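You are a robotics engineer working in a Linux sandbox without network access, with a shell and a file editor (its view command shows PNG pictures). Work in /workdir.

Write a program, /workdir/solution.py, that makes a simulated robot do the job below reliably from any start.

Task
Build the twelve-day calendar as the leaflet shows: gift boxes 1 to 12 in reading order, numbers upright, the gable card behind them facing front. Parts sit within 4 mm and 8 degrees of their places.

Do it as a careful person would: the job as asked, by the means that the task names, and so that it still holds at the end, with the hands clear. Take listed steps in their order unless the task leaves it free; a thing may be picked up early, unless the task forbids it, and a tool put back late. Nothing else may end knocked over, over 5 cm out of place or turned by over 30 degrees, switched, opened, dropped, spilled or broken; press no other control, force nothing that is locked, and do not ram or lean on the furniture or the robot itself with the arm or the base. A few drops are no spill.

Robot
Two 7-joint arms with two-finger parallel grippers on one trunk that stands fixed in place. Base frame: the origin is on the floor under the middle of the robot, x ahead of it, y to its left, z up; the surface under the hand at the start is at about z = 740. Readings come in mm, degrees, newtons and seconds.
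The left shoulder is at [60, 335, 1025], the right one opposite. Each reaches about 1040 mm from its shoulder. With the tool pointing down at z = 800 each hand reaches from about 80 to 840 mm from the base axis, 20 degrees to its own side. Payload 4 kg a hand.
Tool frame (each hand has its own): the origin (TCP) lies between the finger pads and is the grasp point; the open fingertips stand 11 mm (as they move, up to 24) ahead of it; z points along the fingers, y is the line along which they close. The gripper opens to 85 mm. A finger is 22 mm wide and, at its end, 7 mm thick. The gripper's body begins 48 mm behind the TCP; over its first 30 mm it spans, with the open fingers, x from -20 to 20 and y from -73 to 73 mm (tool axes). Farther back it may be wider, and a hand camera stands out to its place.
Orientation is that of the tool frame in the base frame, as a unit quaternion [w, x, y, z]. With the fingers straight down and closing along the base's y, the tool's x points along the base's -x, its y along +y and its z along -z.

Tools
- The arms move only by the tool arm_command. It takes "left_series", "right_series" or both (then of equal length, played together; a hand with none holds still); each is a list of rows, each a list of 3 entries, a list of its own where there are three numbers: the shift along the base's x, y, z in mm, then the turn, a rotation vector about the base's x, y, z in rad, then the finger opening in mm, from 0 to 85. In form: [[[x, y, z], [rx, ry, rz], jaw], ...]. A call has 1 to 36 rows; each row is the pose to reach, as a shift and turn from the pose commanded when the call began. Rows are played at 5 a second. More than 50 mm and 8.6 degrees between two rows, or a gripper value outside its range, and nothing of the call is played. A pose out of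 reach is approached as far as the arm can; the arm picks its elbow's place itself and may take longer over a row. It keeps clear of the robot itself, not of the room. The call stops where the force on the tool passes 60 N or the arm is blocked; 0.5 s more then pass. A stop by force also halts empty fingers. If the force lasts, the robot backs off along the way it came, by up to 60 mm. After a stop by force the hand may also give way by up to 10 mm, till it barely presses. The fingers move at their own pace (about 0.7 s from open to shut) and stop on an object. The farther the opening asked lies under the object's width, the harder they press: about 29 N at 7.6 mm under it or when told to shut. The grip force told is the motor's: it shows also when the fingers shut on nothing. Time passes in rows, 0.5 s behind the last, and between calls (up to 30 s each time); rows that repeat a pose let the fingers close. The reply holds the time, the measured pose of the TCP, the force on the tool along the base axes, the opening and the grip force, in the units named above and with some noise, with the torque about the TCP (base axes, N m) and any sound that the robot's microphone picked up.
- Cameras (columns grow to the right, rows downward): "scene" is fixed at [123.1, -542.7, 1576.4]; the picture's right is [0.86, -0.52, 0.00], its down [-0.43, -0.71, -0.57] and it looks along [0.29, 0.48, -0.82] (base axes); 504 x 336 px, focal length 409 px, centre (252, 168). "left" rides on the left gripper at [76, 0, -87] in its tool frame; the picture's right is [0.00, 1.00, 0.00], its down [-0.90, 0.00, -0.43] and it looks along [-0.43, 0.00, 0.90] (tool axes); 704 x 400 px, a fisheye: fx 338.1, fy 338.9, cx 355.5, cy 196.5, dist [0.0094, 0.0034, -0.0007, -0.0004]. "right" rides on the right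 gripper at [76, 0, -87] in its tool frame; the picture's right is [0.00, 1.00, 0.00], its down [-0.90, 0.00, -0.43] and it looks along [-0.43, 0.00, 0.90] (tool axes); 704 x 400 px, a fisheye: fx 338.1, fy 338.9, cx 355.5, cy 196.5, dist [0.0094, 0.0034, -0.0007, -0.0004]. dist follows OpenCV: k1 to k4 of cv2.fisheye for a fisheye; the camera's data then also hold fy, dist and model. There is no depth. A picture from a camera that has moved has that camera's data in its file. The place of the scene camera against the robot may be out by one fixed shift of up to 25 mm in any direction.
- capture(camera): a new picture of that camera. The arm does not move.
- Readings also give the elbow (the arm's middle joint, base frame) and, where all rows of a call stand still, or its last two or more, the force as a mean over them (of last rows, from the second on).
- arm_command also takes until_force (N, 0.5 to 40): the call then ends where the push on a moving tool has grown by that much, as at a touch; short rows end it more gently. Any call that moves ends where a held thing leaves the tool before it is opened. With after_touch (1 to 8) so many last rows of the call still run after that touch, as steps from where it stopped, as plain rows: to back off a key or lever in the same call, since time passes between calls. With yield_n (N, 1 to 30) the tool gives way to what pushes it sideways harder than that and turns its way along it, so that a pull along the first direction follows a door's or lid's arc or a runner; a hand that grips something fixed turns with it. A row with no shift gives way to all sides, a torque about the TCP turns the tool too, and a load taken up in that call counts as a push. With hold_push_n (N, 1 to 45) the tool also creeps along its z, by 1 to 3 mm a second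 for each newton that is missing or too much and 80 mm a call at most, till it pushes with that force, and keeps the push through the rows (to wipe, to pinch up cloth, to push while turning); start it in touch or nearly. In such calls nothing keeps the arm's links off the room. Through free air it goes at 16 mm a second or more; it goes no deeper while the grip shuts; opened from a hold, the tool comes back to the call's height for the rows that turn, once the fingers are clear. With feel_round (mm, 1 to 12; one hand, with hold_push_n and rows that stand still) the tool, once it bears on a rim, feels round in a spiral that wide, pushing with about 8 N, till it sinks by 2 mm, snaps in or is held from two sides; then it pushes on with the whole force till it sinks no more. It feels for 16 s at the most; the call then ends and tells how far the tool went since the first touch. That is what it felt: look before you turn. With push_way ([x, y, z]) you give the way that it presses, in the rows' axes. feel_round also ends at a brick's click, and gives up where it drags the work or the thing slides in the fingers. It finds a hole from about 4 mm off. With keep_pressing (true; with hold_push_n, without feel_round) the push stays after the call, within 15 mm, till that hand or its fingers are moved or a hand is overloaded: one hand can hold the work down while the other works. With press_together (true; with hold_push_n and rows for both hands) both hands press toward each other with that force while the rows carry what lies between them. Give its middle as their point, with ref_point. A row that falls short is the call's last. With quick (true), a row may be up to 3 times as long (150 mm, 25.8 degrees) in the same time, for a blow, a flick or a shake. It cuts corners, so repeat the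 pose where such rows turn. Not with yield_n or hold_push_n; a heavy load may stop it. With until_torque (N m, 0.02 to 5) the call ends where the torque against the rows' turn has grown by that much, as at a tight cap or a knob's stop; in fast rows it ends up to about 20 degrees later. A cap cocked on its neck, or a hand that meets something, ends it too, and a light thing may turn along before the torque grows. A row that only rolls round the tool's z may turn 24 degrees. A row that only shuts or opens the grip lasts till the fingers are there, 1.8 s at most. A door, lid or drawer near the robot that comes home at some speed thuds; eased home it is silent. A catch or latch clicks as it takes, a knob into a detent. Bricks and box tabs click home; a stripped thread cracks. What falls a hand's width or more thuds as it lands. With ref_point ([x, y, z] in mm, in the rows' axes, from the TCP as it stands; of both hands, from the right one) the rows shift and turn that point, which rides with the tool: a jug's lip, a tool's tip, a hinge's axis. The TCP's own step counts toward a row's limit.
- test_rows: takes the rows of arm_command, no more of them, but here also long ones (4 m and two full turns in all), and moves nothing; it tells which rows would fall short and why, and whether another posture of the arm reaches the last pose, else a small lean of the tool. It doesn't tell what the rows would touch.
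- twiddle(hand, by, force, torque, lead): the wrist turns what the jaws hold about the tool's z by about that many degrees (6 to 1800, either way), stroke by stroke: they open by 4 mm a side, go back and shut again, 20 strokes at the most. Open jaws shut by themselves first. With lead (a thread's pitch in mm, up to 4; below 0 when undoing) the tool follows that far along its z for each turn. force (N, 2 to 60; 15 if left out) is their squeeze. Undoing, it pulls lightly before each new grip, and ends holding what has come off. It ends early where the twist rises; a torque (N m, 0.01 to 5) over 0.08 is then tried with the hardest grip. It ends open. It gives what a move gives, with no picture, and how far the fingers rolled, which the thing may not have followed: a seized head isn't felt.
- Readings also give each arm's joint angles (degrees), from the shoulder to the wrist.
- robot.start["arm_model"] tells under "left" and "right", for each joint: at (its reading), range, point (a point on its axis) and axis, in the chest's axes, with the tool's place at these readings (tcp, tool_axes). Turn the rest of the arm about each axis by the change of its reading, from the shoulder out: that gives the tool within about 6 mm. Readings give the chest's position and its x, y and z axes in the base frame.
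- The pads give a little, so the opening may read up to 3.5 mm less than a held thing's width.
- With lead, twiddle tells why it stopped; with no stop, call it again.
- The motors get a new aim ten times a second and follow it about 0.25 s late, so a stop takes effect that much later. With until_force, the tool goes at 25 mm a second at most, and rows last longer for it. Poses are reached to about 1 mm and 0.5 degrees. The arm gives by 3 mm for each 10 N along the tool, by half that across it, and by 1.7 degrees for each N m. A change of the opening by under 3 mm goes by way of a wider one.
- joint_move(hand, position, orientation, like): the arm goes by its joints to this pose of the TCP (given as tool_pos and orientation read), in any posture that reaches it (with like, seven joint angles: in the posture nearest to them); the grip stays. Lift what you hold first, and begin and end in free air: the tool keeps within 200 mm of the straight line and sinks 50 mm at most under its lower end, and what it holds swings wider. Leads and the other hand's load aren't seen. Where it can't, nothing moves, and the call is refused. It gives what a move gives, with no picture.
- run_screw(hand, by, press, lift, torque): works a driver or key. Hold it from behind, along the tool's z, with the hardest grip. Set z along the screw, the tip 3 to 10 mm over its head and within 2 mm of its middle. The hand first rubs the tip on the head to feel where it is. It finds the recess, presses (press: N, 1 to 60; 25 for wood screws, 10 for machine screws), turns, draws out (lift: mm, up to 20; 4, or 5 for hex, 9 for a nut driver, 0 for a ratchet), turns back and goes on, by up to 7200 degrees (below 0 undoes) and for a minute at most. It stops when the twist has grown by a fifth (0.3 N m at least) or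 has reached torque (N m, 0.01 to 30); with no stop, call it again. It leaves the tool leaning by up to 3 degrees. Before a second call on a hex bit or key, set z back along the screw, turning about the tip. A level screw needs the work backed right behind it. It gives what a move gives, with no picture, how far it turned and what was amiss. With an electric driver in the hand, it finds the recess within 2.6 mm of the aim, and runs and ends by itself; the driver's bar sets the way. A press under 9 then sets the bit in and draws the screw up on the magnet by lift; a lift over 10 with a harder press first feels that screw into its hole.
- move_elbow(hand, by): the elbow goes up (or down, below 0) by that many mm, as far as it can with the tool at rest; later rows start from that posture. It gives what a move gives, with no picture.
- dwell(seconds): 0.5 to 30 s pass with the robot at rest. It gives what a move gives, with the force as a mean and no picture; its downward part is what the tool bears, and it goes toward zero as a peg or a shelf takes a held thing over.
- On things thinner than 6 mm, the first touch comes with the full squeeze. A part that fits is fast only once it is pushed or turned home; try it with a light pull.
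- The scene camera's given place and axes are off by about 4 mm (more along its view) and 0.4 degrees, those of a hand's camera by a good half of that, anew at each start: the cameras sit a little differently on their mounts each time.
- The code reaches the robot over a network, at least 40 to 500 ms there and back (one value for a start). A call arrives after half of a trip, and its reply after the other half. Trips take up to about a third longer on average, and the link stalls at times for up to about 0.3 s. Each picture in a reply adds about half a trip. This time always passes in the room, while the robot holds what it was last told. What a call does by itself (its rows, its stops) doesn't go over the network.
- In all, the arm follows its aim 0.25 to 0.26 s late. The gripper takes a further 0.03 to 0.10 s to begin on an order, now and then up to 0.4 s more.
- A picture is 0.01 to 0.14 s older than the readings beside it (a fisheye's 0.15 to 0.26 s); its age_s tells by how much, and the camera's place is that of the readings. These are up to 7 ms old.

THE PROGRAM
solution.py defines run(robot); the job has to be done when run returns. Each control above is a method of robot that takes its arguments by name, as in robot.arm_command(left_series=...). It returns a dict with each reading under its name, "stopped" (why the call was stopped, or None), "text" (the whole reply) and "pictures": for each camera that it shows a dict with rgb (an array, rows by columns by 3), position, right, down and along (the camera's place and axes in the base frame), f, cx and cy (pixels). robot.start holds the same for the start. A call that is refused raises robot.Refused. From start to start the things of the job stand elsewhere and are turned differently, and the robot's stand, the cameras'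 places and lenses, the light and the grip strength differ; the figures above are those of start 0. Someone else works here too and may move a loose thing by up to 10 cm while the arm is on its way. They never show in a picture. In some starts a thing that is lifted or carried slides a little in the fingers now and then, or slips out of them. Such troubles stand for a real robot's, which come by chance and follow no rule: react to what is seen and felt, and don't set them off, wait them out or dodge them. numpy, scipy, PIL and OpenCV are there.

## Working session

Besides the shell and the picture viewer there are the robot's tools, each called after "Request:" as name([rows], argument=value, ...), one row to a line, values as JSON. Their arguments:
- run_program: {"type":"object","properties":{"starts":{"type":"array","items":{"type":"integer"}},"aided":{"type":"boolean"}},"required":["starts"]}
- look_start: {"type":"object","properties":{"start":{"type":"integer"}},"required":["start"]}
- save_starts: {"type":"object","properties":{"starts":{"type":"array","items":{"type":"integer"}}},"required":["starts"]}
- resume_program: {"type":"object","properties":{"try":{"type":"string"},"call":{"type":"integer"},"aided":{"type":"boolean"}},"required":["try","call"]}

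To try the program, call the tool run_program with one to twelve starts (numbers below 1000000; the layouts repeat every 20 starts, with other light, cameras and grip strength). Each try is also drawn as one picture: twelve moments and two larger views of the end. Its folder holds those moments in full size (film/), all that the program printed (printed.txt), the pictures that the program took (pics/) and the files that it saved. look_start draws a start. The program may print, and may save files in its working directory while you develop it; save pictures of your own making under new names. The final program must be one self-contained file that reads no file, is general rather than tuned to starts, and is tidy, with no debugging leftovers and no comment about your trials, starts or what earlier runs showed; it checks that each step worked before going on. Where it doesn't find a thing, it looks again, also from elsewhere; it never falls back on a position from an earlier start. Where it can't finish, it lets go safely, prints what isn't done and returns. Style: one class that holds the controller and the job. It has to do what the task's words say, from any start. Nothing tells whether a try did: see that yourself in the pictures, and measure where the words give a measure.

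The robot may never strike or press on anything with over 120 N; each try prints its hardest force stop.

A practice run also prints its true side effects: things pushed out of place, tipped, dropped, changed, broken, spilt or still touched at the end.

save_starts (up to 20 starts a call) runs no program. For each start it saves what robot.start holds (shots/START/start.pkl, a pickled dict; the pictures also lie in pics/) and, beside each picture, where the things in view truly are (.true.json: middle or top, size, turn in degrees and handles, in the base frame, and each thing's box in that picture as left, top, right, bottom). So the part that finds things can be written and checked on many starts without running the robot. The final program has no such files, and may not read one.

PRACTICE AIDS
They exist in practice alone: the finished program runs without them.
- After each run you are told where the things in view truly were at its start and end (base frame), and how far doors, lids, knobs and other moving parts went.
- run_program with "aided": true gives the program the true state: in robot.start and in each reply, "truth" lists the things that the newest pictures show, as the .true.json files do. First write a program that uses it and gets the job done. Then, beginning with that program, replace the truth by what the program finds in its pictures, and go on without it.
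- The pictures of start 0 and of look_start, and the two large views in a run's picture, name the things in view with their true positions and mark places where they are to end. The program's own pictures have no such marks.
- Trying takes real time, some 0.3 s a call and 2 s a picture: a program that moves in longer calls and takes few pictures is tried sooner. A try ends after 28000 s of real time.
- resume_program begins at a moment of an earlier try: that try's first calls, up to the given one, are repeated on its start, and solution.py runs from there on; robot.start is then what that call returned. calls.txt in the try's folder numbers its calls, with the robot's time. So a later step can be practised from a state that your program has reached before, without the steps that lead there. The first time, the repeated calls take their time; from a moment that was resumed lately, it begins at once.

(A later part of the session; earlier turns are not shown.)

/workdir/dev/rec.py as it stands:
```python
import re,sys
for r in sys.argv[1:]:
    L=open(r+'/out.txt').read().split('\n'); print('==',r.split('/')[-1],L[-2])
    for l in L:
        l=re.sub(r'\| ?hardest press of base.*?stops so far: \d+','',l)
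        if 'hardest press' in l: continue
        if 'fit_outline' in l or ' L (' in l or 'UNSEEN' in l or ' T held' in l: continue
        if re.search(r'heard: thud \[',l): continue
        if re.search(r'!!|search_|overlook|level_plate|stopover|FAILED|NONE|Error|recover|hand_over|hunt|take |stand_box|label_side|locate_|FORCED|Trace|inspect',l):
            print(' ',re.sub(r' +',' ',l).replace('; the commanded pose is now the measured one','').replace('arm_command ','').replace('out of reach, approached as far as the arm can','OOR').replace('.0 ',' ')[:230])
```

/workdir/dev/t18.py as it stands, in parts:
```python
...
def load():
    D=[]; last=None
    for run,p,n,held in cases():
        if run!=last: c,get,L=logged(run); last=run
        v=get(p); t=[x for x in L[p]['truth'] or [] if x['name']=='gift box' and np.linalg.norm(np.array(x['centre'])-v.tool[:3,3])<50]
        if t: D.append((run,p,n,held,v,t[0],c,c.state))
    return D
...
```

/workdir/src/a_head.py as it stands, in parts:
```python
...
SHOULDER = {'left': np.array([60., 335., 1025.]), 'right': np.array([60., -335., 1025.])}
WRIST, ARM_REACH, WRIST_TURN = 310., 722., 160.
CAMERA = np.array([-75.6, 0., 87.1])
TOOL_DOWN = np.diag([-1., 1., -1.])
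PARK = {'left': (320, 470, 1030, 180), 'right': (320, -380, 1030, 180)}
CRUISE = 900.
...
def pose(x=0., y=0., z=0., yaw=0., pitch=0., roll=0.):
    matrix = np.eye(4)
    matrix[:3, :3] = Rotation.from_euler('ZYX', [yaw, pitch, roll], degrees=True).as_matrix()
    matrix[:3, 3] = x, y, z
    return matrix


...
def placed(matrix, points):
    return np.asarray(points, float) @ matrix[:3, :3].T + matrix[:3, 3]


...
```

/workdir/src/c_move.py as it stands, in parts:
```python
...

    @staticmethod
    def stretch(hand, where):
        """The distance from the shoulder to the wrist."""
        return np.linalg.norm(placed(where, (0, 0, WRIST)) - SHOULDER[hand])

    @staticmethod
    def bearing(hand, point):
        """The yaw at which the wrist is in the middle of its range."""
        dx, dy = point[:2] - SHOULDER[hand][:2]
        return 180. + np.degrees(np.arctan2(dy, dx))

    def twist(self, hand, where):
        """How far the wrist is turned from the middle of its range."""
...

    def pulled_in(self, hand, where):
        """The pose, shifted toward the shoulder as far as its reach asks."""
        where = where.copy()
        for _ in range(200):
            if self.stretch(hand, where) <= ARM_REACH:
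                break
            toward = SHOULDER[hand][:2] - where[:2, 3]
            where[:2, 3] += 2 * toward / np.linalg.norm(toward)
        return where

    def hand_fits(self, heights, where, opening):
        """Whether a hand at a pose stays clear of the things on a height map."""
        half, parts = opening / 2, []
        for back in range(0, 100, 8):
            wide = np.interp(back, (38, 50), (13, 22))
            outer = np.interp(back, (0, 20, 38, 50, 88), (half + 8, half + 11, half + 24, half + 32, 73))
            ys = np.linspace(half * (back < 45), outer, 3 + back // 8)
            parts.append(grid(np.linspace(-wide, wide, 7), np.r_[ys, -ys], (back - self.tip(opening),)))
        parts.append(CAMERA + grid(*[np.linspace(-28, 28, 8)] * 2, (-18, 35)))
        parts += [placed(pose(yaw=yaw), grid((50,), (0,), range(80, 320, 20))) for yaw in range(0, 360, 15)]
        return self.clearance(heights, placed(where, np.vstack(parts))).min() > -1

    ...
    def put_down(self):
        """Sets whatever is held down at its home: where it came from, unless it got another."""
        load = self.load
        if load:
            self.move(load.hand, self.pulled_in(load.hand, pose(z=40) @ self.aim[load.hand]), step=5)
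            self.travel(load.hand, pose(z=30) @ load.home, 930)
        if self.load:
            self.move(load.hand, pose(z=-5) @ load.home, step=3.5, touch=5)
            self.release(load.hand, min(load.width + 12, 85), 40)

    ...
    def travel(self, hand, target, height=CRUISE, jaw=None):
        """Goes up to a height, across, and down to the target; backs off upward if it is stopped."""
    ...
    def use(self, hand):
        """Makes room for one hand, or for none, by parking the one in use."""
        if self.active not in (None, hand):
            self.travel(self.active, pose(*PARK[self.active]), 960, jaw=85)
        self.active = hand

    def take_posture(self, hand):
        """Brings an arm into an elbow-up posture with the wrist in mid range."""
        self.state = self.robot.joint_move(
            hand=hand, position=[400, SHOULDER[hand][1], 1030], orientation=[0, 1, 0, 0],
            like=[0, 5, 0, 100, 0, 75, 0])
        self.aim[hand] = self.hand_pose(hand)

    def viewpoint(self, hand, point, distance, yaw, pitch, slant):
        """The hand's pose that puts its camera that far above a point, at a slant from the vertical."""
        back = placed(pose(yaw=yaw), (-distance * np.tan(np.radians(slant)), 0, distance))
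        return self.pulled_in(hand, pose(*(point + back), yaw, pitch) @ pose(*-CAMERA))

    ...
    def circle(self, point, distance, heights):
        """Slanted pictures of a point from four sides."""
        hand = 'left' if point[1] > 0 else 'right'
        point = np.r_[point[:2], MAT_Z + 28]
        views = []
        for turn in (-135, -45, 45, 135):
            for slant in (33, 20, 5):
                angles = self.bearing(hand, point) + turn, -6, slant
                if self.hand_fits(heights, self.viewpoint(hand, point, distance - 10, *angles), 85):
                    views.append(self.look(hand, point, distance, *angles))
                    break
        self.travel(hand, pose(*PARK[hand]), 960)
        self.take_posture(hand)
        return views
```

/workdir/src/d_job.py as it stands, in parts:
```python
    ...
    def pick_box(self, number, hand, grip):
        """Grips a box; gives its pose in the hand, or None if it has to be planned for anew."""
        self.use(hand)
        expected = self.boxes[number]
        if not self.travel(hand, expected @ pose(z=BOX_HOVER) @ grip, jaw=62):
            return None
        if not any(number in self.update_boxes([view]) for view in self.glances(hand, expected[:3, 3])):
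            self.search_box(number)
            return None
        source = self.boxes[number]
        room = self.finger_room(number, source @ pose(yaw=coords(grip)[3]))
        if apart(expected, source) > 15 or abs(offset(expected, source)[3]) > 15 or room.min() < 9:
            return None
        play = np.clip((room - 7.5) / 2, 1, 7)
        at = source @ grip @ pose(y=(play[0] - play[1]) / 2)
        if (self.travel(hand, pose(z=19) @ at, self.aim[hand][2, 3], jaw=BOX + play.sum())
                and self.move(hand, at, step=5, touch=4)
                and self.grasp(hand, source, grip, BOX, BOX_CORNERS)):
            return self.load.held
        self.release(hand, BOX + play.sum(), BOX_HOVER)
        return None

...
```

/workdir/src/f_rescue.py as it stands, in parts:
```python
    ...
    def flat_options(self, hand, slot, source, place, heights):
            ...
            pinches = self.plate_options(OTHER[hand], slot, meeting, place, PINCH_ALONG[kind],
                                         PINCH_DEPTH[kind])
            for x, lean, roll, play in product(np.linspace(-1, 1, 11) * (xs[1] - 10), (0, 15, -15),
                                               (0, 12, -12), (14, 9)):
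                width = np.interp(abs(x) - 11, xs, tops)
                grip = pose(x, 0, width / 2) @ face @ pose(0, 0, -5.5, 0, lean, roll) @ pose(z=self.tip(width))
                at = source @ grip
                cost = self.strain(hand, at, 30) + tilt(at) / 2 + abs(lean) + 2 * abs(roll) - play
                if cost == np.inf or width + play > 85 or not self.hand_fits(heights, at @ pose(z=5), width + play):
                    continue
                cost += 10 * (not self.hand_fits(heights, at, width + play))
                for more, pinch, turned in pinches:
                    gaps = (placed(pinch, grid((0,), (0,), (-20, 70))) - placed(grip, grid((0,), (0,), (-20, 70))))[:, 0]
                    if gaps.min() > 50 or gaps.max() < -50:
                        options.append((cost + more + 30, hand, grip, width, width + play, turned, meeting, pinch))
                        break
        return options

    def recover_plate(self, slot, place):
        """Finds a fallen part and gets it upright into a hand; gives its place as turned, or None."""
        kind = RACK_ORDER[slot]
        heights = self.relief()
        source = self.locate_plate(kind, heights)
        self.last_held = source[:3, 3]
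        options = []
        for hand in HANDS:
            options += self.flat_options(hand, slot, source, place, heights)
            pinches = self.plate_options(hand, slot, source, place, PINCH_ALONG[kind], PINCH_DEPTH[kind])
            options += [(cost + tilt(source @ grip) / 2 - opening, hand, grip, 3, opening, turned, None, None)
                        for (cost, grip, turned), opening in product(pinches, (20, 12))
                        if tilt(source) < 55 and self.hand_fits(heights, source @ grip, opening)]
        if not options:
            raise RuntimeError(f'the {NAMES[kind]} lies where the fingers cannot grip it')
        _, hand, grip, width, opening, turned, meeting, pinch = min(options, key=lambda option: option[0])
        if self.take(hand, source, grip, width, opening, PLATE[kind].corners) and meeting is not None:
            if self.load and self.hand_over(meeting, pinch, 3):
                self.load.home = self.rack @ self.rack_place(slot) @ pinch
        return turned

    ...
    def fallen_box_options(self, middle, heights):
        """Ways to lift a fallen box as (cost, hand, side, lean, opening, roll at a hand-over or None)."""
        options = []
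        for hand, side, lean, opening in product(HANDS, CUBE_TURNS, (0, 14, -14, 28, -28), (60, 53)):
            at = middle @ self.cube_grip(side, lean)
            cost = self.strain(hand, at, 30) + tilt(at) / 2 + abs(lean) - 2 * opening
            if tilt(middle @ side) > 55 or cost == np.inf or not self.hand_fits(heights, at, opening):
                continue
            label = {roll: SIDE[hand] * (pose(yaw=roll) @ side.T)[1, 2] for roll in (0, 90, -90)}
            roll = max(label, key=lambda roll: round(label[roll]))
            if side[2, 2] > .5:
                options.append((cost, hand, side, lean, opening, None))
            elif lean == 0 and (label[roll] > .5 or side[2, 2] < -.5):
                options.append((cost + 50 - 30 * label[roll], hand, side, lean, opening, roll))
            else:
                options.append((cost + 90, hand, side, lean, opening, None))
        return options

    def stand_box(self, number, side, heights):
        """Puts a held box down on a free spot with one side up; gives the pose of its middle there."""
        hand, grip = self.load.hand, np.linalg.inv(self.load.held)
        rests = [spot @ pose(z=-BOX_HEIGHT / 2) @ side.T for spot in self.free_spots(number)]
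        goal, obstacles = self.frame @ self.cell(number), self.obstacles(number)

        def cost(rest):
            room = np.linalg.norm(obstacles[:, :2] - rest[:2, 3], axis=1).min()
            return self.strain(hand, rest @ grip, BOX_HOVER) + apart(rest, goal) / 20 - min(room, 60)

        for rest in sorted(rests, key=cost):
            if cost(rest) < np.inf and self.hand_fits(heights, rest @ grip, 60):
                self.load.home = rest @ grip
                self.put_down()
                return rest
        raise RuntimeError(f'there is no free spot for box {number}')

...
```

```bash
cd /workdir && python3 dev/rec.py runs/020_start21 runs/020_start27 | cut -c1-170
```

```text
== 020_start21 real time 3036 s
   !! #107 stopped in row 9 (left hand): the held thing left the tool [[558.9, 202.1, 915.8], [321.0, -382.0, 1030.1]]
  #110 222s recover_plate 0 [49 -6 6 90 0 0.0]
  #120 243s hunt 4 200 [514.8 298.4 760.2 -109.8 6.2 -109.0] 0.79 TRUE short divider err [-0.2 -1.6 -0.8] tilt 110 yaw -109.00
  #131 267s hunt 4 45 [515.7 299.1 760.3 -109.6 5.7 -106.7] 0.82 TRUE short divider err [0.7 -0.9 -0.7] tilt 110 yaw -109.00
  #131 267s locate_plate [502.2 302.7 767.4 -108.9 6.2 -111.4] tilt 111.30
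  #135 278s grasp take left [-1.7 0.8 6.7 0.1 -0 0.6] 30.00 17.80 [0.8 -1.4 3.1] False
  #137 280s take recover_plate left [538.3 345.4 783.9 -108.9 6.2 -21.4] 30.00 39.00 False 39.60
  #140 285s recover_plate 0 [49 -6 6 90 0 0.0]
  #150 306s hunt 4 200 [515.1 299.1 760.1 72.4 -5.2 107.9] 0.79 TRUE short divider err [-0.9 -0.9 -0.9] tilt 112 yaw -108.00
  #161 330s hunt 4 45 [515.1 299.3 760.8 -107.3 6.4 -108.2] 0.82 TRUE short divider err [-0.9 -0.7 -0.2] tilt 112 yaw -108.00
  #161 330s locate_plate [502.1 302.9 767.6 -107.7 5.7 -111.9] tilt 111.79
  #165 340s grasp take left [-0.5 -0.2 5 0.4 0.1 0.2] 30.00 21.30 [-1.1 -0.3 7.7] False
  #167 343s take recover_plate left [496.5 233.4 772.8 -107.7 5.7 -9.9] 30.00 44.00 False 43.70
  #170 348s recover_plate 0 [49 -6 6 90 0 0.0]
  #180 369s hunt 4 200 [517 297.9 760.4 72.8 -6.6 101.3] 0.79 TRUE short divider err [-0 -2.1 -0.6] tilt 106 yaw -106.00
  #191 393s hunt 4 45 [517.1 297.5 759.7 73.9 -6.4 -78.3] 0.82 TRUE short divider err [0.1 -2.5 -1.3] tilt 106 yaw -106.00
  #191 393s locate_plate [503.7 301.8 766.7 73.6 -6.6 108.0] tilt 107.84
  #195 404s grasp take left [-1.3 0.5 6.9 0.1 0.1 0.2] 30.00 19.40 [-1 -0.7 5.9] False
  #197 407s take recover_plate left [537.2 346 784.8 -106.4 6.6 -18.0] 30.00 44.00 False 44.50
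  #200 411s recover_plate 0 [49 -6 6 90 0 0.0]
  #210 432s hunt 4 200 [523.8 296.6 761 74.6 -5.4 106.5] 0.79 TRUE short divider err [-0.2 -1.4 -0.0] tilt 111 yaw -105.00
  #221 456s hunt 4 45 [523.6 297 759.9 -105.2 5.2 -107.8] 0.83 TRUE short divider err [-0.4 -1 -1.1] tilt 111 yaw -105.00
  #221 456s locate_plate [510.2 299.7 767 -104.6 5.4 -111.9] tilt 111.79
  #225 467s grasp take left [-0.2 0.1 2.3 0.2 0 0.3] 30.00 29.90 [0.2 -0.9 -0.4] True
  #226 468s take recover_plate left [523 267.8 775.1 -104.6 5.4 -21.9] 30.00 44.00 True 29.90
   !! #232 stopped in row 2 (left hand): the held thing left the tool [[443.9, 16.7, 924.0], [517.0, -18.7, 924.5]]
  #232 481s grasp hand_over right [-1.1 2.8 0.8 0.3 0 0.3] 3 3.10 [0.2 -1.4 -0.9] True
  #235 488s hand_over True right
  #244 509s search_box 1
  #250 520s recover_box 1 [729.5 -120.3 792.0]
  #262 548s hunt 4 200 [727.7 -117.9 769 -2.3 -1.9 -1.6] 0.57 TRUE gift box err [0.7 -0.9 0.0] tilt 0 yaw 178.00
  #273 573s hunt 4 45 [727.3 -117.8 768.8 176.2 -0 1.8] 0.62 TRUE gift box err [0.3 -0.8 -0.2] tilt 0 yaw 178.00
  #273 573s label_side [727.3 -117.8 768.8 176.2 -0 1.8] tilt 1.81
  #273 573s stopover 1
  #295 612s FORCED DROP 1 row 9 of 13
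  #297 617s search_box 1
  #319 649s recover_box 1 [674.8 200.1 882.8]
  #330 673s hunt 4 200 [637.5 152.8 807 97.7 88.6 24.9] 0.58 TRUE gift box err [-0.5 -1.2 2.0] tilt 0 yaw -108.00
  #341 698s hunt 4 45 [637.4 153.2 806.1 161.7 1.1 0.1] 0.55 TRUE gift box err [-0.6 -0.8 1.1] tilt 0 yaw -108.00
  #341 698s label_side [637.4 153.2 806.1 -108.3 -0.1 1.1] tilt 1.13
  #345 710s grasp take left [0.6 1 0.1 0.2 -0 0.2] 44.50 42.60 [-0.4 -0.6 1.4] True
  #346 711s take recover_box left [636.8 153.5 839 -108.3 -0.1 1.1] 44.50 60 True 42.60
  #352 722s stand_box [490 250 769 -89.2 0 0.0] tilt 0.00
  #391 785s FORCED DROP 3 row 0 of 13
  #393 788s search_box 3
  #436 850s FORCED DROP 5 row 2 of 16
  #438 852s search_box 5
  #465 891s FORCED DROP 6 row 3 of 7
  #467 894s search_box 6
  #491 930s recover_box 6 [628 145.5 883.7]
  #502 953s hunt 4 200 [593.8 51.6 806.2 -89.5 -3.3 -0.2] 0.54 TRUE gift box err [-1.2 -2.4 1.2] tilt 0 yaw -92.00
  #513 978s hunt 4 45 [595 53.2 806.6 92.4 1.3 -1.0] 0.56 TRUE gift box err [-0 -0.8 1.6] tilt 0 yaw -92.00
  #513 978s label_side [595 53.2 806.6 -87.6 -1.3 1.0] tilt 1.63
  #517 990s grasp take left [0.6 -0.7 -0.4 0 0.1 0.2] 44.50 44.10 [-0.6 0 0.2] True
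  #518 991s take recover_box left [594.4 53.9 839.5 92.4 1.3 -1.0] 44.50 60 True 43.50
  #524 1007s stand_box [490 250 769 91.2 0 0.0] tilt 0.00
  #564 1071s FORCED DROP 8 row 3 of 8
  #566 1074s search_box 8
  #613 1154s FORCED DROP 10 row 6 of 12
  #615 1157s search_box 10
  #637 1187s recover_box 10 [579.1 143.2 884.4]
  #648 1211s hunt 4 200 [483.8 128.6 769 -169.1 -0.7 0.6] 0.57 TRUE gift box err [-94.2 -64.4 -6.0] tilt 0 yaw -88.00
  #659 1237s hunt 4 45 [483.5 127.9 768.1 -168.1 0.2 1.1] 0.69 TRUE gift box err [-94.5 -65.1 -6.9] tilt 0 yaw -88.00
  #659 1237s label_side [483.5 127.9 768.1 -78.1 -1.1 90.2] tilt 90.20
  #663 1248s grasp take left [-0.3 2 1.9 0 0.1 0.1] 44.50 45.10 [0.5 -0.1 1.5] True
  #664 1249s take recover_box left [483.2 128.5 800.9 101.9 1.1 -0.2] 44.50 60 True 45.10
  #670 1263s grasp hand_over right [-1.6 0 0.1 0.2 0.1 -0.3] 44.50 43.60 [-2.1 -0.6 2.2] True
  #673 1270s hand_over True right
  #678 1280s stand_box [470 150 769 1.5 0 -0.0] tilt 0.00
  #720 1344s FORCED DROP 12 row 2 of 6
  #722 1347s search_box 12
  #748 1387s recover_box 12 [576.1 45.4 883.7]
  #759 1410s hunt 4 200 [640.8 -52.5 765.8 -125.9 87.7 -38.1] 0.48 TRUE gift box err [9.8 -100.5 -9.2] tilt 0 yaw -89.00
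  #771 1438s hunt 4 45 [642.9 -50.2 766.4 -178.7 0.5 2.2] 0.58 TRUE gift box err [11.9 -98.2 -8.6] tilt 0 yaw -89.00
  #771 1438s label_side [642.9 -50.2 766.4 -77.1 87.7 11.6] tilt 87.79
  #776 1452s grasp take left [-1 1.3 -0.3 -0.2 -0.1 -0.0] 44.50 42.20 [-0.4 -0.1 1.3] True
  #777 1453s take recover_box left [642.6 -49 799.3 91.3 2.2 -0.5] 44.50 60 True 42.20
  #783 1464s grasp hand_over right [-1.2 2.4 1.3 -0.3 0.4 0.2] 44.50 42.20 [0.2 -5.6 0.5] True
  #786 1472s hand_over True right
  #791 1484s stand_box [490 30 769 1.4 -0 -0.0] tilt 0.00
  #817 1526s FORCED DROP s5 row 2 of 8
  #825 1542s grasp take left [-0.1 -0.2 -0.6 -0 -0.1 -0.1] 3 0.20 [1.2 -0.4 0.4] False
  #827 1544s take pick_plate left [724.7 368.4 862 84.9 0 0.0] 3 20 False 19.80
  #827 1544s recover_plate 5 [0 77.5 6 0 0 0.0]
  #838 1567s hunt 4 200 [769 318.9 756.6 -93.4 6.3 -103.0] 0.79 TRUE gable card err [1 -2.1 0.6] tilt 105 yaw -93.00
  #838 1567s hunt 4 200 [629.5 71.2 799.9 29.4 -0.6 6.2] 0.28 TRUE short divider err [0.5 -1.8 32.9] tilt 0 yaw -179.00
  #849 1593s hunt 4 45 [767.5 320.1 757.8 -93.8 4.5 -105.2] 0.89 TRUE gable card err [-0.5 -0.9 1.8] tilt 105 yaw -93.00
  #849 1593s hunt 4 45 [815.4 237.7 786.9 -92 -12 103.9] 0.20 TRUE gable card err [47.4 -83.3 30.9] tilt 105 yaw -93.00
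  #849 1593s locate_plate [715.5 322.5 771.9 -93.8 4.5 -105.2] tilt 105.15
  #853 1606s grasp take left [-1 0.2 9 -0 -0.1 -0.3] 74.08 63.10 [0.6 -1.8 9.3] False
  #855 1609s take recover_plate left [755.2 389.8 777 -93.8 4.5 -3.2] 74.08 83.08 False 83.50
  #858 1614s recover_plate 5 [0 77.5 6 0 0 0.0]
  #868 1635s hunt 4 200 [774 317.8 757.5 82.5 -5.7 105.5] 0.82 TRUE gable card err [-0 -2.2 1.5] tilt 106 yaw -97.00
  #868 1635s hunt 4 200 [622 101 791.7 -145.5 -4 -18.0] 0.24 TRUE gift box err [-7 4 16.7] tilt 0 yaw -89.00
  #879 1662s hunt 4 45 [773.9 318.2 756.7 -97 6.6 -106.1] 0.88 TRUE gable card err [-0.1 -1.8 0.7] tilt 106 yaw -97.00
  #879 1662s hunt 4 45 [776 380.7 808.8 177.9 -11.7 -46.6] 0.21 TRUE gable card err [2 60.7 52.8] tilt 106 yaw -97.00
  #879 1662s locate_plate [722.1 322.8 771.5 -97 6.6 -106.1] tilt 105.95
  #883 1675s grasp take left [1 -0.8 2.7 0.2 0.1 -0.1] 74.08 61.80 [0.3 -0.5 1.6] False
  #885 1678s take recover_plate left [748.6 249.6 762.6 -97 6.6 -4.1] 74.08 83.08 False 84.00
  #888 1682s recover_plate 5 [0 77.5 6 0 0 0.0]
  #898 1704s hunt 4 200 [776 318.7 758.6 83.5 -4.3 101.9] 0.77 TRUE gable card err [-0 -2.3 2.6] tilt 105 yaw -95.00
  #898 1704s hunt 4 200 [681.5 101.8 843.6 89.3 6.5 -145.9] 0.27 TRUE gift box err [3.5 2.8 68.6] tilt 0 yaw -88.00
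  #909 1731s hunt 4 45 [775.3 320.1 757 -95.6 5.8 -104.5] 0.89 TRUE gable card err [-0.7 -0.9 1.0] tilt 105 yaw -95.00
  #909 1731s hunt 4 45 [830.3 372.3 810.1 -112.2 24.3 -17.1] 0.21 TRUE gable card err [54.3 51.3 54.1] tilt 105 yaw -95.00
  #909 1731s locate_plate [723.2 323.9 770.4 -95.6 5.8 -104.5] tilt 104.40
  #913 1744s grasp take left [-0.5 1.1 2.5 -0 -0 -0.2] 74.08 61.20 [-0.2 0.8 2.7] False
  #915 1746s take recover_plate left [750.8 247.5 762.6 -99.6 20.3 -3.4] 74.08 83.08 False 83.10
  #918 1751s recover_plate 5 [0 77.5 6 0 0 0.0]
  #928 1773s hunt 4 200 [776.7 323.3 758.3 -92 7.5 -104.5] 0.83 TRUE gable card err [-0.3 -1.7 2.3] tilt 105 yaw -91.00
  #928 1773s hunt 4 200 [678.1 384 769 26.6 12.6 47.2] 0.30 TRUE gable card err [-98.9 59 13.0] tilt 105 yaw -91.00
  #939 1800s hunt 4 45 [776.3 323.6 757.3 88.3 -7 104.7] 0.87 TRUE gable card err [-0.7 -1.4 1.3] tilt 105 yaw -91.00
  #939 1800s hunt 4 45 [827.6 376.9 818.2 -114.6 22.9 -5.1] 0.20 TRUE gable card err [50.6 51.9 62.2] tilt 105 yaw -91.00
  #939 1800s locate_plate [724 323.5 770.9 -91.7 7 -104.7] tilt 104.62
== 020_start27 real time 2582 s
  #123 270s FORCED DROP 1 row 3 of 10
  #125 274s search_box 1
  #153 327s recover_box 1 [622.9 -45.4 884.5]
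  #164 351s hunt 4 200 [644.3 -206.7 794 86.9 -33.7 -177.8] 0.63 TRUE gift box err [-0.7 1.3 1.0] tilt 54 yaw -88.00
  #175 377s hunt 4 45 [644.5 -206.9 793.5 177.9 -1.6 142.5] 0.61 TRUE gift box err [-0.5 1.1 0.5] tilt 54 yaw -88.00
  #175 377s label_side [644.5 -206.9 793.5 -90 -52.5 -2.7] tilt 52.52
  #180 392s grasp take left [-0.3 -0.3 0.4 0.3 0.2 0.2] 44.50 42.40 [0.3 0.1 -0.1] True
  #181 394s take recover_box left [646 -180.8 813.5 90 52.5 2.7] 44.50 60 True 42.40
  #187 407s stand_box [430 50 769 -88.1 0 0.0] tilt 0.00
  #227 475s FORCED DROP 3 row 2 of 10
  #229 478s search_box 3
  #272 550s FORCED DROP 5 row 5 of 10
  #274 553s search_box 5
  #304 610s recover_box 5 [568.5 -10.1 884.5]
  #315 634s hunt 4 200 [454.9 -131.5 768.6 -178.7 0.1 1.7] 0.57 TRUE gift box err [-1.1 -0.5 1.6] tilt 90 yaw -89.00
  #326 661s hunt 4 45 [455.8 -131.5 767.5 0.3 -1.2 -2.1] 0.56 TRUE gift box err [-0.2 -0.5 0.5] tilt 90 yaw -89.00
  #326 661s label_side [455.8 -131.5 767.5 -89.7 -2.1 91.2] tilt 91.21
  #331 676s grasp take left [0.8 0.4 0.2 0 0.2 0.0] 44.50 45.30 [0.4 0 0.9] True
  #332 677s take recover_box left [455.1 -130.3 800.4 90.3 2.1 -1.2] 44.50 60 True 45.30
  #338 692s grasp hand_over right [-0.1 -0.4 -0.6 0 -0.1 0.2] 44.50 43.80 [-0.3 -0.9 0.9] True
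  #341 698s hand_over True right
  #346 710s stand_box [430 50 769 2.2 0 -0.0] tilt 0.00
  #369 747s FORCED DROP 6 row 0 of 7
  #371 750s search_box 6
  #414 821s FORCED DROP 8 row 3 of 8
  #416 825s search_box 8
  #442 872s recover_box 8 [575.2 -156.3 883.7]
  #453 898s hunt 4 200 [583.5 -324.8 768.4 -88.3 -3.4 87.3] 0.53 TRUE gift box err [-1.5 -0.8 1.4] tilt 90 yaw -106.00
  #464 925s hunt 4 45 [585 -323.9 767.8 -89.4 0.2 1.2] 0.51 TRUE gift box err [-0 0.1 0.8] tilt 90 yaw -106.00
  #464 925s label_side [585 -323.9 767.8 8.7 88.7 98.1] tilt 90.18
  #468 937s grasp take right [0.4 0.3 0.6 0.3 0.5 0.4] 44.50 42.30 [-0.7 -0.7 2.0] True
  #469 938s take recover_box right [584.3 -324 800.7 -89.4 0.2 1.2] 44.50 60 True 42.30
  #475 954s grasp hand_over left [-0.1 -0.1 -0.6 -0.3 -0.1 -0.2] 44.50 42.80 [-0.5 1.4 0.3] True
  #478 961s hand_over True left
  #483 974s stand_box [430 -150 769 2.1 0 -0.0] tilt 0.00
  #526 1048s FORCED DROP 10 row 10 of 12
  #528 1053s search_box 10
  #556 1108s recover_box 10 [522.6 -60.9 884.7]
  #567 1133s hunt 4 200 [511.4 -56.9 806.8 -81.7 0.7 0.4] 0.60 TRUE gift box err [-8.6 -44.9 31.8] tilt 0 yaw -87.00
  #578 1159s hunt 4 45 [511.7 -57.8 806.2 -82.2 -0.3 -0.5] 0.62 TRUE gift box err [-8.3 -45.8 31.2] tilt 0 yaw -87.00
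  #578 1159s label_side [511.7 -57.8 806.2 -82.2 -0.3 -0.5] tilt 0.57
  #583 1173s grasp take left [0.1 -0.7 0.7 0.3 0.2 -0.2] 44.50 42.50 [0.2 0.3 1.2] True
  #584 1175s take recover_box left [511.9 -57.5 839.1 97.8 0.3 0.5] 44.50 60 True 42.50
  #590 1186s stand_box [430 -70 769 -87.9 0 0.0] tilt 0.00
  #633 1253s FORCED DROP 12 row 3 of 6
  #635 1257s search_box 12
  #659 1298s recover_box 12 [526.1 -158 884.3]
  #670 1323s hunt 4 200 [519.7 -151.4 802.2 -29.1 47.6 -127.1] 0.63 TRUE gift box err [-55.3 5.6 27.2] tilt 0 yaw -86.00
  #681 1350s hunt 4 45 [519.1 -151.9 801.1 88.2 23.9 -36.9] 0.62 TRUE gift box err [-55.9 5.1 26.1] tilt 0 yaw -86.00
  #681 1350s label_side [519.1 -151.9 801.1 -91.8 -23.9 36.9] tilt 43.00
  #686 1365s grasp take left [0.2 -0 0.1 0.1 -0.2 -0.1] 44.50 42.60 [0 1.8 1.0] True
  #687 1366s take recover_box left [499.7 -140.6 825.2 88.2 23.9 -36.9] 44.50 60 True 42.60
  #693 1379s stand_box [430 -150 769 -87.8 0 0.0] tilt 0.00
  #718 1419s FORCED DROP s5 row 0 of 8
  #722 1426s recover_plate 5 [0 77.5 6 0 0 0.0]
  #732 1450s hunt 4 200 [575.6 -31.1 776.6 179.1 -14.9 91.2] 0.41 TRUE short divider err [5.6 2.9 9.6] tilt 0 yaw -178.00
  #732 1450s hunt 4 200 [595.6 162.3 773.7 -88.2 0.6 83.2] 0.69 TRUE gable card err [0.6 0.3 2.7] tilt 90 yaw -88.00
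  #743 1478s hunt 4 45 [550.6 57.3 817.3 -132 23.1 146.9] 0.15 TRUE gift box err [-17.4 68.3 42.3] tilt 0 yaw -88.00
  #743 1478s hunt 4 45 [594.2 162.1 771.5 92.9 1.2 -89.4] 0.73 TRUE gable card err [-0.8 0.1 0.5] tilt 90 yaw -88.00
  #743 1478s locate_plate [648.1 164.8 770.9 -87.1 -1.2 89.4] tilt 89.37
  #747 1492s grasp take left [0.3 -0.4 1 0.2 0 0.1] 74.08 71.50 [1.3 1 1.9] True
  #748 1493s take recover_plate left [607.7 233 779.2 92.9 1.2 0.6] 74.08 83.08 True 71.10
  #754 1507s grasp hand_over right [-0.2 -1 0.5 -0 0.2 -0.1] 3 3.20 [0.7 -0.3 -0.3] True
  #757 1514s hand_over True right
  #760 1527s level_plate right card [-3.3 0.9 -104.5 -179.8 0.2 0.0] [0 77.5 6 0 0 0.0]
  #762 1532s lower level_plate (-8 14) 0.02
  #775 1558s inspect ()
```

```bash
cd /workdir && grep -l "leant" runs/*/out.txt runs/*/printed.txt 2>/dev/null; python3 - <<'E'
import pickle,glob,numpy as np
rows=[]
for f in sorted(glob.glob('runs/0*/log.pkl')):
    try: L=pickle.load(open(f,'rb'))
    except Exception as e: continue
    out=[]
    for h in ('left','right'):
        J=np.array([v['last'][h+'_joint angles'] for v in L.values() if 'last' in v and h+'_joint angles' in v['last']])
        E=np.array([v['last'][h+'_elbow'] for v in L.values() if 'last' in v and h+'_elbow' in v['last']])
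        if len(J)==0: continue
        out.append((h[0],int(J[:,0].min()),int(J[:,0].max()),int(J[:,1].min()),int(np.abs(E[:,1]).max())))
    if out and any(o[2]>95 or o[1]<-70 or o[3]<-18 for o in out): print(f.split('/')[1],out)
    rows.append(out)
print(len(rows))
E
python3 - <<'E'
import pickle
L=pickle.load(open('/workdir/runs/020_start24/log.pkl','rb'))
prev={}
for k,v in L.items():
    s=v['last']
    for h in ('left','right'):
        p=[round(x/5)*5 for x in s[h+'_tool_pos']]
        j=[round(x) for x in s[h+'_joint angles']]
        if abs(p[0]-320)<10 and (h not in prev or abs(prev[h][0]-j[0])>2): print(k,h,p,j,[round(x) for x in s[h+'_elbow']]); prev[h]=j
E
```

```text
runs/020_start24/out.txt
016_start32 [('l', -15, 96, -1, 340), ('r', -3, 38, -5, 337)]
016_start33 [('l', -16, 97, -6, 365), ('r', -4, 42, -4, 341)]
016_start34 [('l', -16, 175, -73, 551), ('r', -4, 39, -4, 340)]
020_start21 [('l', -73, 41, 0, 450), ('r', -28, 50, -9, 396)]
020_start24 [('l', -53, 71, -2, 420), ('r', -8, 161, -39, 525)]
68
p009 left [320, 470, 1030] [-19, -1, 10, 110, 0, 70, 29] [56, 332, 1444]
p019 right [320, -380, 1030] [-5, -5, 6, 114, 1, 71, 10] [26, -331, 1446]
p119 left [320, 470, 1030] [-10, -1, 18, 111, 0, 70, 28] [55, 332, 1444]
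p129 right [320, -380, 1030] [14, -5, 22, 115, 2, 70, 8] [24, -346, 1445]
p166 right [320, -380, 1030] [-6, -4, 4, 114, 1, 70, 10] [25, -330, 1442]
p183 left [320, 470, 1030] [0, -1, 28, 110, 1, 71, 28] [56, 335, 1446]
p209 right [320, -380, 1030] [20, -6, 28, 114, 3, 71, 7] [26, -348, 1442]
p214 left [320, 470, 1030] [11, -1, 40, 111, 1, 70, 28] [56, 339, 1444]
p219 right [320, -380, 1030] [33, -7, 40, 115, 5, 71, 5] [22, -364, 1442]
p224 left [320, 470, 1030] [30, -2, 57, 111, 2, 70, 27] [51, 347, 1445]
p229 right [320, -380, 1030] [30, -7, 38, 115, 4, 70, 6] [24, -357, 1445]
p268 right [320, -380, 1030] [-8, -4, 2, 114, 1, 70, 10] [24, -329, 1444]
p311 right [320, -380, 1030] [23, -6, 30, 115, 3, 71, 7] [24, -351, 1444]
p314 left [320, 470, 1030] [24, -2, 52, 111, 2, 70, 27] [53, 340, 1445]
p322 left [320, 470, 1030] [4, -1, 32, 111, 0, 70, 29] [54, 336, 1446]
p328 left [320, 470, 1030] [1, -1, 30, 111, 0, 70, 29] [55, 338, 1448]
p374 right [320, -380, 1030] [-8, -4, 3, 114, 0, 71, 11] [26, -329, 1447]
p422 left [320, 470, 1030] [-16, 0, 13, 110, 0, 70, 28] [57, 335, 1447]
p448 right [320, -380, 1030] [22, -6, 30, 115, 3, 70, 7] [28, -351, 1442]
p457 left [320, 470, 1030] [-29, 0, -1, 110, 0, 70, 28] [56, 334, 1446]
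p462 right [320, -380, 1030] [14, -6, 23, 115, 2, 70, 8] [24, -346, 1446]
p467 left [320, 470, 1030] [-32, 0, -4, 110, 0, 70, 28] [56, 333, 1445]
p472 right [320, -380, 1030] [18, -6, 26, 115, 3, 71, 7] [25, -347, 1442]
p483 left [320, 470, 1030] [-13, -1, 16, 110, 0, 70, 29] [53, 332, 1445]
p515 left [320, 470, 1030] [-54, 0, -25, 109, 0, 70, 28] [58, 333, 1445]
p557 right [320, -380, 1030] [72, -19, 64, 115, 18, 74, -14] [28, -462, 1425]
p566 left [320, 470, 1030] [-45, 0, -17, 110, 0, 70, 29] [60, 334, 1446]
p571 right [320, -380, 1030] [83, -29, 65, 115, 26, 79, -27] [45, -525, 1399]
p582 right [320, -380, 1030] [78, -24, 65, 115, 22, 76, -21] [34, -496, 1413]
```

```bash
cd /workdir && python3 - <<'E'
import pickle
L=pickle.load(open('/workdir/runs/016_start34/log.pkl','rb'))
prev=None
for k,v in L.items():
    s=v['last']; h='left'
    p=[round(x) for x in s[h+'_tool_pos']]
    j=[round(x) for x in s[h+'_joint angles']]
    if prev is None or abs(prev[0]-j[0])>8: print(k,v['hand'],p,j,[round(x) for x in s[h+'_elbow']]); prev=j
E
grep -c . runs/016_start34/out.txt; grep -n "FORCED\|search_" runs/016_start34/out.txt | head -20 | cut -c1-100; grep -n joint_move runs/020_start24/calls.txt | head -8; sed -n 1,4p runs/020_start24/calls.txt | cut -c1-200
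```

```text
p004 left [532, 220, 1037] [12, 21, -3, 82, 2, 72, -15] [210, 305, 1417]
p009 right [320, 471, 1030] [-16, 0, 12, 110, 0, 70, 29] [58, 335, 1444]
p019 left [550, 56, 901] [21, 43, -22, 74, 21, 66, 81] [328, 237, 1338]
p021 left [492, 67, 897] [30, 29, -1, 99, 1, 42, 0] [237, 234, 1394]
p024 left [527, 20, 902] [42, 41, 21, 75, -20, 67, -81] [271, 148, 1340]
p028 left [522, 273, 921] [14, 28, 10, 94, -6, 58, -1] [254, 289, 1395]
p038 left [589, 20, 989] [38, 39, 11, 61, -3, 73, -29] [276, 170, 1351]
p040 left [389, 19, 988] [54, 19, 10, 96, 3, 60, -47] [145, 222, 1426]
p043 right [320, 471, 1031] [14, -2, 42, 111, 1, 70, 28] [55, 340, 1448]
p046 left [528, 80, 910] [33, 35, 5, 84, 0, 58, 132] [266, 202, 1371]
p052 left [552, 134, 912] [54, 48, 65, 85, -48, 75, -94] [253, 82, 1304]
p054 left [572, 271, 921] [30, 38, 41, 84, -26, 68, 16] [289, 204, 1352]
p064 left [590, 21, 989] [51, 43, 41, 62, -24, 76, -16] [247, 110, 1332]
p066 left [390, 20, 988] [80, 22, 46, 97, -12, 61, -32] [92, 170, 1412]
p069 right [320, 470, 1030] [66, -18, 77, 111, 19, 74, 5] [20, 451, 1427]
p072 left [496, 158, 912] [158, -55, 96, 99, 60, 80, 81] [380, 443, 1271]
p074 left [554, 139, 912] [171, -52, 118, 78, 46, 80, 10] [386, 368, 1289]
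p080 left [471, 273, 921] [140, -42, 106, 105, 44, 68, -48] [283, 496, 1344]
p090 left [590, 241, 990] [151, -44, 108, 82, 48, 77, -44] [321, 456, 1331]
p092 left [390, 240, 988] [123, -25, 84, 117, 34, 63, -52] [159, 468, 1409]
p095 left [563, 54, 1006] [175, -58, 90, 71, 67, 96, -69] [415, 346, 1253]
p097 left [456, 214, 906] [150, -69, 77, 110, 69, 96, 65] [405, 512, 1188]
p105 left [421, 274, 920] [134, -46, 92, 114, 49, 72, -59] [276, 537, 1325]
p115 left [590, 241, 990] [150, -50, 99, 82, 55, 83, -49] [341, 478, 1302]
p118 left [590, 65, 997] [175, -58, 94, 68, 66, 94, -64] [411, 350, 1250]
p120 left [390, 240, 990] [134, -49, 68, 117, 52, 86, -78] [286, 551, 1304]
p122 left [426, 168, 896] [157, -70, 76, 112, 70, 96, 62] [425, 471, 1174]
p134 left [371, 274, 920] [129, -43, 86, 122, 47, 70, -64] [248, 545, 1338]
p146 left [391, 27, 991] [175, -45, 90, 98, 54, 84, -91] [354, 343, 1327]
p148 left [591, 246, 989] [149, -57, 88, 82, 63, 90, -53] [365, 504, 1260]
p154 left [427, 265, 909] [138, -42, 103, 111, 42, 67, -80] [277, 507, 1340]
p169 left [618, 89, 946] [175, -68, 90, 59, 71, 100, -139] [444, 351, 1190]
p171 left [590, 240, 987] [151, -63, 80, 82, 71, 98, -57] [390, 503, 1218]
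p174 left [400, 29, 1003] [175, -47, 88, 95, 55, 88, -91] [360, 347, 1318]
103
11:#34 72s FORCED DROP s3 row 4 of 7
24:#60 120s FORCED DROP s4 row 2 of 7
38:#86 167s FORCED DROP s2 row 2 of 14
53:#111 209s FORCED DROP s1 row 3 of 14
69:#140 253s FORCED DROP s0 row 1 of 14
84:#164 292s FORCED DROP s5 row 4 of 8
1:1 8.7 s joint_move
2:2 16.8 s joint_move
140:140 320.3 s joint_move
151:151 347.1 s joint_move
242:242 522.4 s joint_move
253:253 550.1 s joint_move
348:348 735.7 s joint_move
359:359 762.7 s joint_move
1 8.7 s joint_move
2 16.8 s joint_move
3 18.9 s arm_command
4 19.2 s capture
```

```bash
cd /workdir && ls runs/020_start21/p1[0-3]*.png | tr '\n' ' '; python3 - <<'E'
import cv2,numpy as np,glob
fs=sorted(glob.glob('/workdir/runs/020_start21/p12[2-9].png'))+sorted(glob.glob('/workdir/runs/020_start21/p130.png'))
ims=[cv2.imread(f) for f in fs[:4]]
print(fs)
while len(ims)<4: ims.append(ims[0]*0)
cv2.imwrite('/workdir/view/a.png',np.vstack([np.hstack(ims[:2]),np.hstack(ims[2:4])]))
E
grep -n "#13[2-7] \|#16[2-7] \|#19[2-7] \|#22[2-6] " runs/020_start21/out.txt | cut -c1-200; sed -n 132,137p runs/020_start21/calls.txt | cut -c1-200
```

```text
runs/020_start21/p100.png runs/020_start21/p110.png runs/020_start21/p112.png runs/020_start21/p114.png runs/020_start21/p116.png runs/020_start21/p118.png runs/020_start21/p122.png runs/020_start21/p124.png runs/020_start21/p126.png runs/020_start21/p128.png ['/workdir/runs/020_start21/p122.png', '/workdir/runs/020_start21/p124.png', '/workdir/runs/020_start21/p126.png', '/workdir/runs/020_start21/p128.png']
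59:#135 278s   grasp take left [-1.7 0.8 6.7 0.1 -0.0 0.6] 30.00 17.80 [0.8 -1.4 3.1] False
60:#137 280s   take recover_plate left [538.3 345.4 783.9 -108.9 6.2 -21.4] 30.00 39.00 False 39.60
76:#165 340s   grasp take left [-0.5 -0.2 5.0 0.4 0.1 0.2] 30.00 21.30 [-1.1 -0.3 7.7] False
77:#167 343s   take recover_plate left [496.5 233.4 772.8 -107.7 5.7 -9.9] 30.00 44.00 False 43.70
93:#195 404s   grasp take left [-1.3 0.5 6.9 0.1 0.1 0.2] 30.00 19.40 [-1.0 -0.7 5.9] False
94:#197 407s   take recover_plate left [537.2 346.0 784.8 -106.4 6.6 -18.0] 30.00 44.00 False 44.50
110:#225 467s   grasp take left [-0.2 0.1 2.3 0.2 0.0 0.3] 30.00 29.90 [0.2 -0.9 -0.4] True
111:#226 468s   take recover_plate left [523.0 267.8 775.1 -104.6 5.4 -21.9] 30.00 44.00 True 29.90
132 273.1 s arm_command
133 274.1 s arm_command
134 276.1 s arm_command
135 277.7 s arm_command
136 279.3 s arm_command
137 280.3 s arm_command
```

View /workdir/view/a.png

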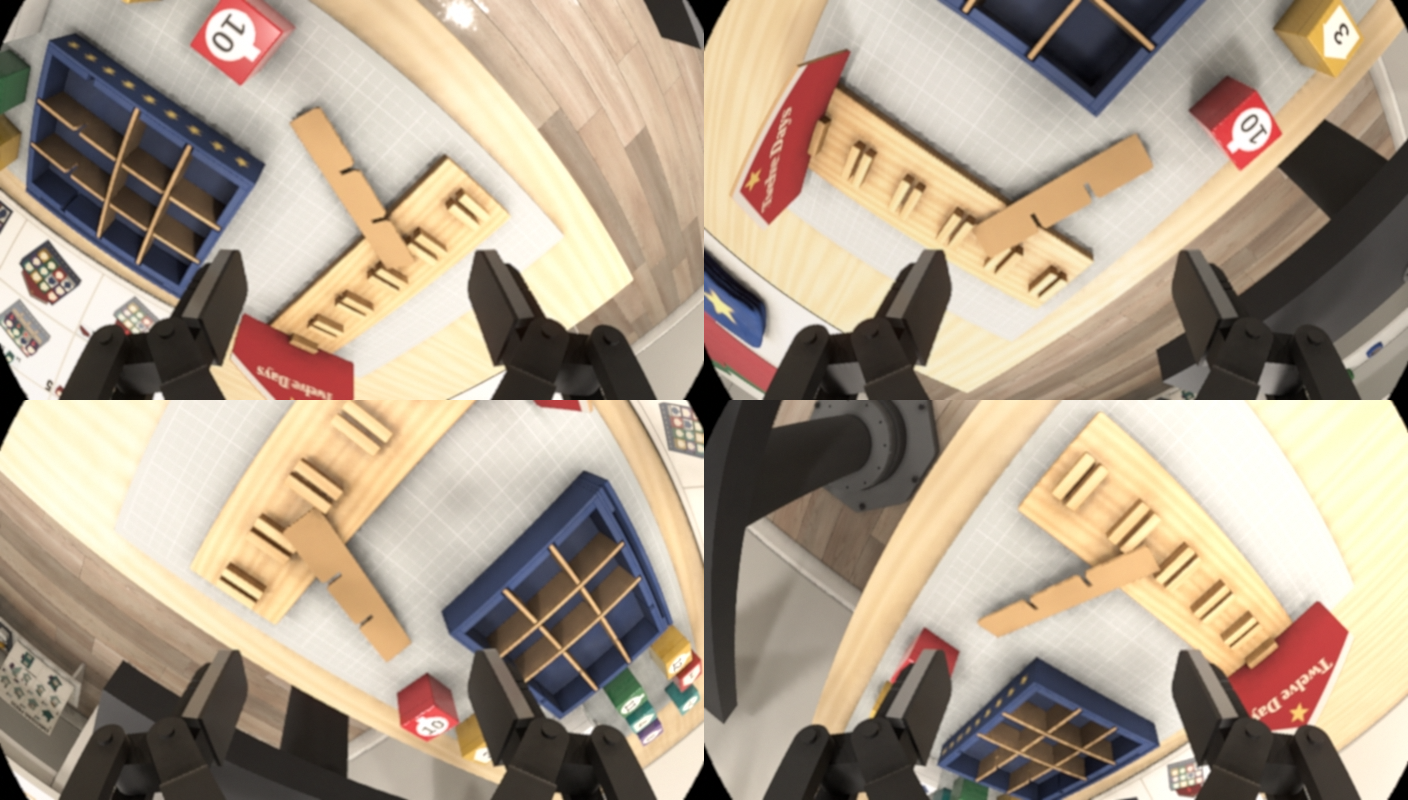

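```bash
cd /workdir && cp -r src dev/src_v5 && python3 - <<'E'
def sub(p,*pairs):
    s=open(p).read()
    for a,b in pairs:
        assert s.count(a)==1,(p,a,s.count(a))
        s=s.replace(a,b)
    open(p,'w').write(s)
sub('src/a_head.py',
("WRIST, ARM_REACH, WRIST_TURN = 310., 722., 160.\n","WRIST, ARM_REACH, WRIST_TURN = 310., 722., 160.\nUPPER_ARM, FOREARM = 420., 314.\n"),
("PARK = {'left': (320, 470, 1030, 180), 'right': (320, -380, 1030, 180)}","PARK = {'left': [320, 470, 1030], 'right': [320, -380, 1030]}"))
sub('src/c_move.py',
('''    def pulled_in(self, hand, where):
        """The pose, shifted toward the shoulder as far as its reach asks."""
        where = where.copy()
        for _ in range(200):
            if self.stretch(hand, where) <= ARM_REACH:
                break
            toward = SHOULDER[hand][:2] - where[:2, 3]
            where[:2, 3] += 2 * toward / np.linalg.norm(toward)
        return where
''','''    @staticmethod
    def within_reach(hand, where):
        """The pose, shifted level until the arm reaches it with its elbow ahead of the shoulder."""
        where = where.copy()
        for _ in range(200):
            wrist = placed(where, (0, 0, WRIST)) - SHOULDER[hand]
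            cramped = np.linalg.norm(wrist - (0, 0, UPPER_ARM)) < FOREARM
            if not cramped and np.linalg.norm(wrist) <= ARM_REACH:
                break
            where[:2, 3] += (2 if cramped else -2) * wrist[:2] / np.linalg.norm(wrist[:2])
        return where
'''),
('''    def hand_fits(self, heights, where, opening):
        """Whether a hand at a pose stays clear of the things on a height map."""''',
'''    def hand_room(self, heights, where, opening):
        """How far a hand at a pose stays above the things on a height map, give or take a mm."""'''),
("np.vstack(parts))).min() > -1","np.vstack(parts))).min() + 1"),
('''            self.travel(load.hand, pose(z=30) @ load.home, 930)
''','''            if not self.travel(load.hand, pose(z=30) @ load.home, 930):
                self.park(load.hand)
                self.travel(load.hand, pose(z=30) @ load.home, 930)
'''),
('''            self.travel(self.active, pose(*PARK[self.active]), 960, jaw=85)
        self.active = hand
''','''            self.park(self.active)
        self.active = hand

    def park(self, hand):
        self.travel(hand, pose(430, SHOULDER[hand][1], 1030, 180), 960)
        self.take_posture(hand)
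'''),
('''        """Brings an arm into an elbow-up posture with the wrist in mid range."""
        self.state = self.robot.joint_move(
            hand=hand, position=[400, SHOULDER[hand][1], 1030], orientation=[0, 1, 0, 0],
            like=[0, 5, 0, 100, 0, 75, 0])
''','''        """Folds an arm back by its joints, with the elbow up and the wrist in mid range."""
        self.state = self.robot.joint_move(hand=hand, position=PARK[hand], orientation=[0, 1, 0, 0],
                                           like=[0, 0, 0, 110, 0, 70, 0])
'''),
("if self.hand_fits(heights, self.viewpoint(hand, point, distance - 10, *angles), 85):","if self.hand_room(heights, self.viewpoint(hand, point, distance - 10, *angles), 85) > 0:"),
('''        self.travel(hand, pose(*PARK[hand]), 960)
        self.take_posture(hand)
''','''        self.park(hand)
'''))
sub('src/d_job.py',
('''@ grip, jaw=62):
            return None
''','''@ grip, jaw=62):
            self.park(hand)
            return None
'''))
sub('src/f_rescue.py',
('''                if cost == np.inf or width + play > 85 or not self.hand_fits(heights, at @ pose(z=5), width + play):
                    continue
                cost += 10 * (not self.hand_fits(heights, at, width + play))
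''','''                if cost == np.inf or width + play > 85:
                    continue
                shortfall = (max(2 - self.hand_room(heights, at, width + play), 0)
                             + width / 2 * abs(np.sin(np.radians(roll))))
                if shortfall > 8:
                    continue
                cost += 8 * shortfall
'''),
("self.hand_fits(heights, source @ grip, opening)]","self.hand_room(heights, source @ grip, opening) > 0]"),
("not self.hand_fits(heights, at, opening)","self.hand_room(heights, at, opening) < 0"),
("self.hand_fits(heights, rest @ grip, 60):","self.hand_room(heights, rest @ grip, 60) > 0:"))
E
sed -i 's/pulled_in/within_reach/g' src/*.py dev/drop.py; grep -n "hand_fits\|pulled_in" -r src dev/*.py | cut -c1-120; sed -n 1,80p dev/t24.py
```

```text
from pcases import *
from t22 import draw_block
def runcase(run):
    ims=[]; junk=[]
    for r,slot,ps in plate_cases(run):
        c,views,T,t,L=load_pcase(r,slot,ps); kind=RACK_ORDER[slot]; true=np.array(t['centre']); v=views[3:]
        c.racked=set(c.racked)-{slot}
        H=c.relief(); ww=c.woodwork(); c.woodwork=lambda: ww+junk
        t0=time.time()
        w1,s1=max((c.hunt(v,H,f,true+[50,60,0],200) for f in PLATE_FIGURES[kind]),key=lambda x:x[1])
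        w2,s2=max((c.hunt(v,H,f,true+[5,6,0],45) for f in PLATE_FIGURES[kind]),key=lambda x:x[1]); t1=time.time()
        c.locate=lambda *a:(w2,v)
        w=c.locate_plate(kind,H); mid=w@pose(z=PLATE_OUTLINE[kind][-1][1]/2)
        got=[]; c.take=lambda hand,source,grip,width,opening,corners: got.append((hand,coords(grip).round(),round(width),round(opening),coords(source@grip)[3:].round()))
        place=CARD_PLACE if slot==5 else c.divider_place(*{3:(1,2),4:(1,1),2:(0,1),1:(0,2),0:(0,3)}[slot])
        c.relief=lambda:H
        try: c.recover_plate(slot,place)
        except RuntimeError as e: got.append('NO GRIP')
        t2=time.time()
        junk=junk+[placed(w,PLATE[kind].corners)]
        s0=max(c.hunt(v,H,f,true,200)[1] for f in PLATE_FIGURES[kind]) if len(junk)==1 else 0
        print(r[4:],slot,len(junk)-1,'tilt',t['tilt'],'%.0f'%tilt(w),'wide %.2f'%s1,'fit',(mid[:3,3]-true).round(),'%.2f'%s2,'false %.2f'%s0 if s0 else '','dyaw %.0f'%(wrap((1+(slot<5))*(coords(w)[3]-t['yaw']))),'%.0fs %.0fs'%(t1-t0,t2-t1),*got[0] if got[0]!='NO GRIP' else got,'BAD'*int(np.linalg.norm(w1[:3,3]-true)>30),'BADF'*int(np.linalg.norm(mid[:3,3]-true)>4),'TILT'*int(abs(tilt(w)-t['tilt'])>5),flush=True)
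    return ims
if __name__=='__main__':
    from multiprocessing import Pool
    runs=sorted({r for r,_,_ in plate_cases()})
    Pool(2).map(runcase,runs,1)
```

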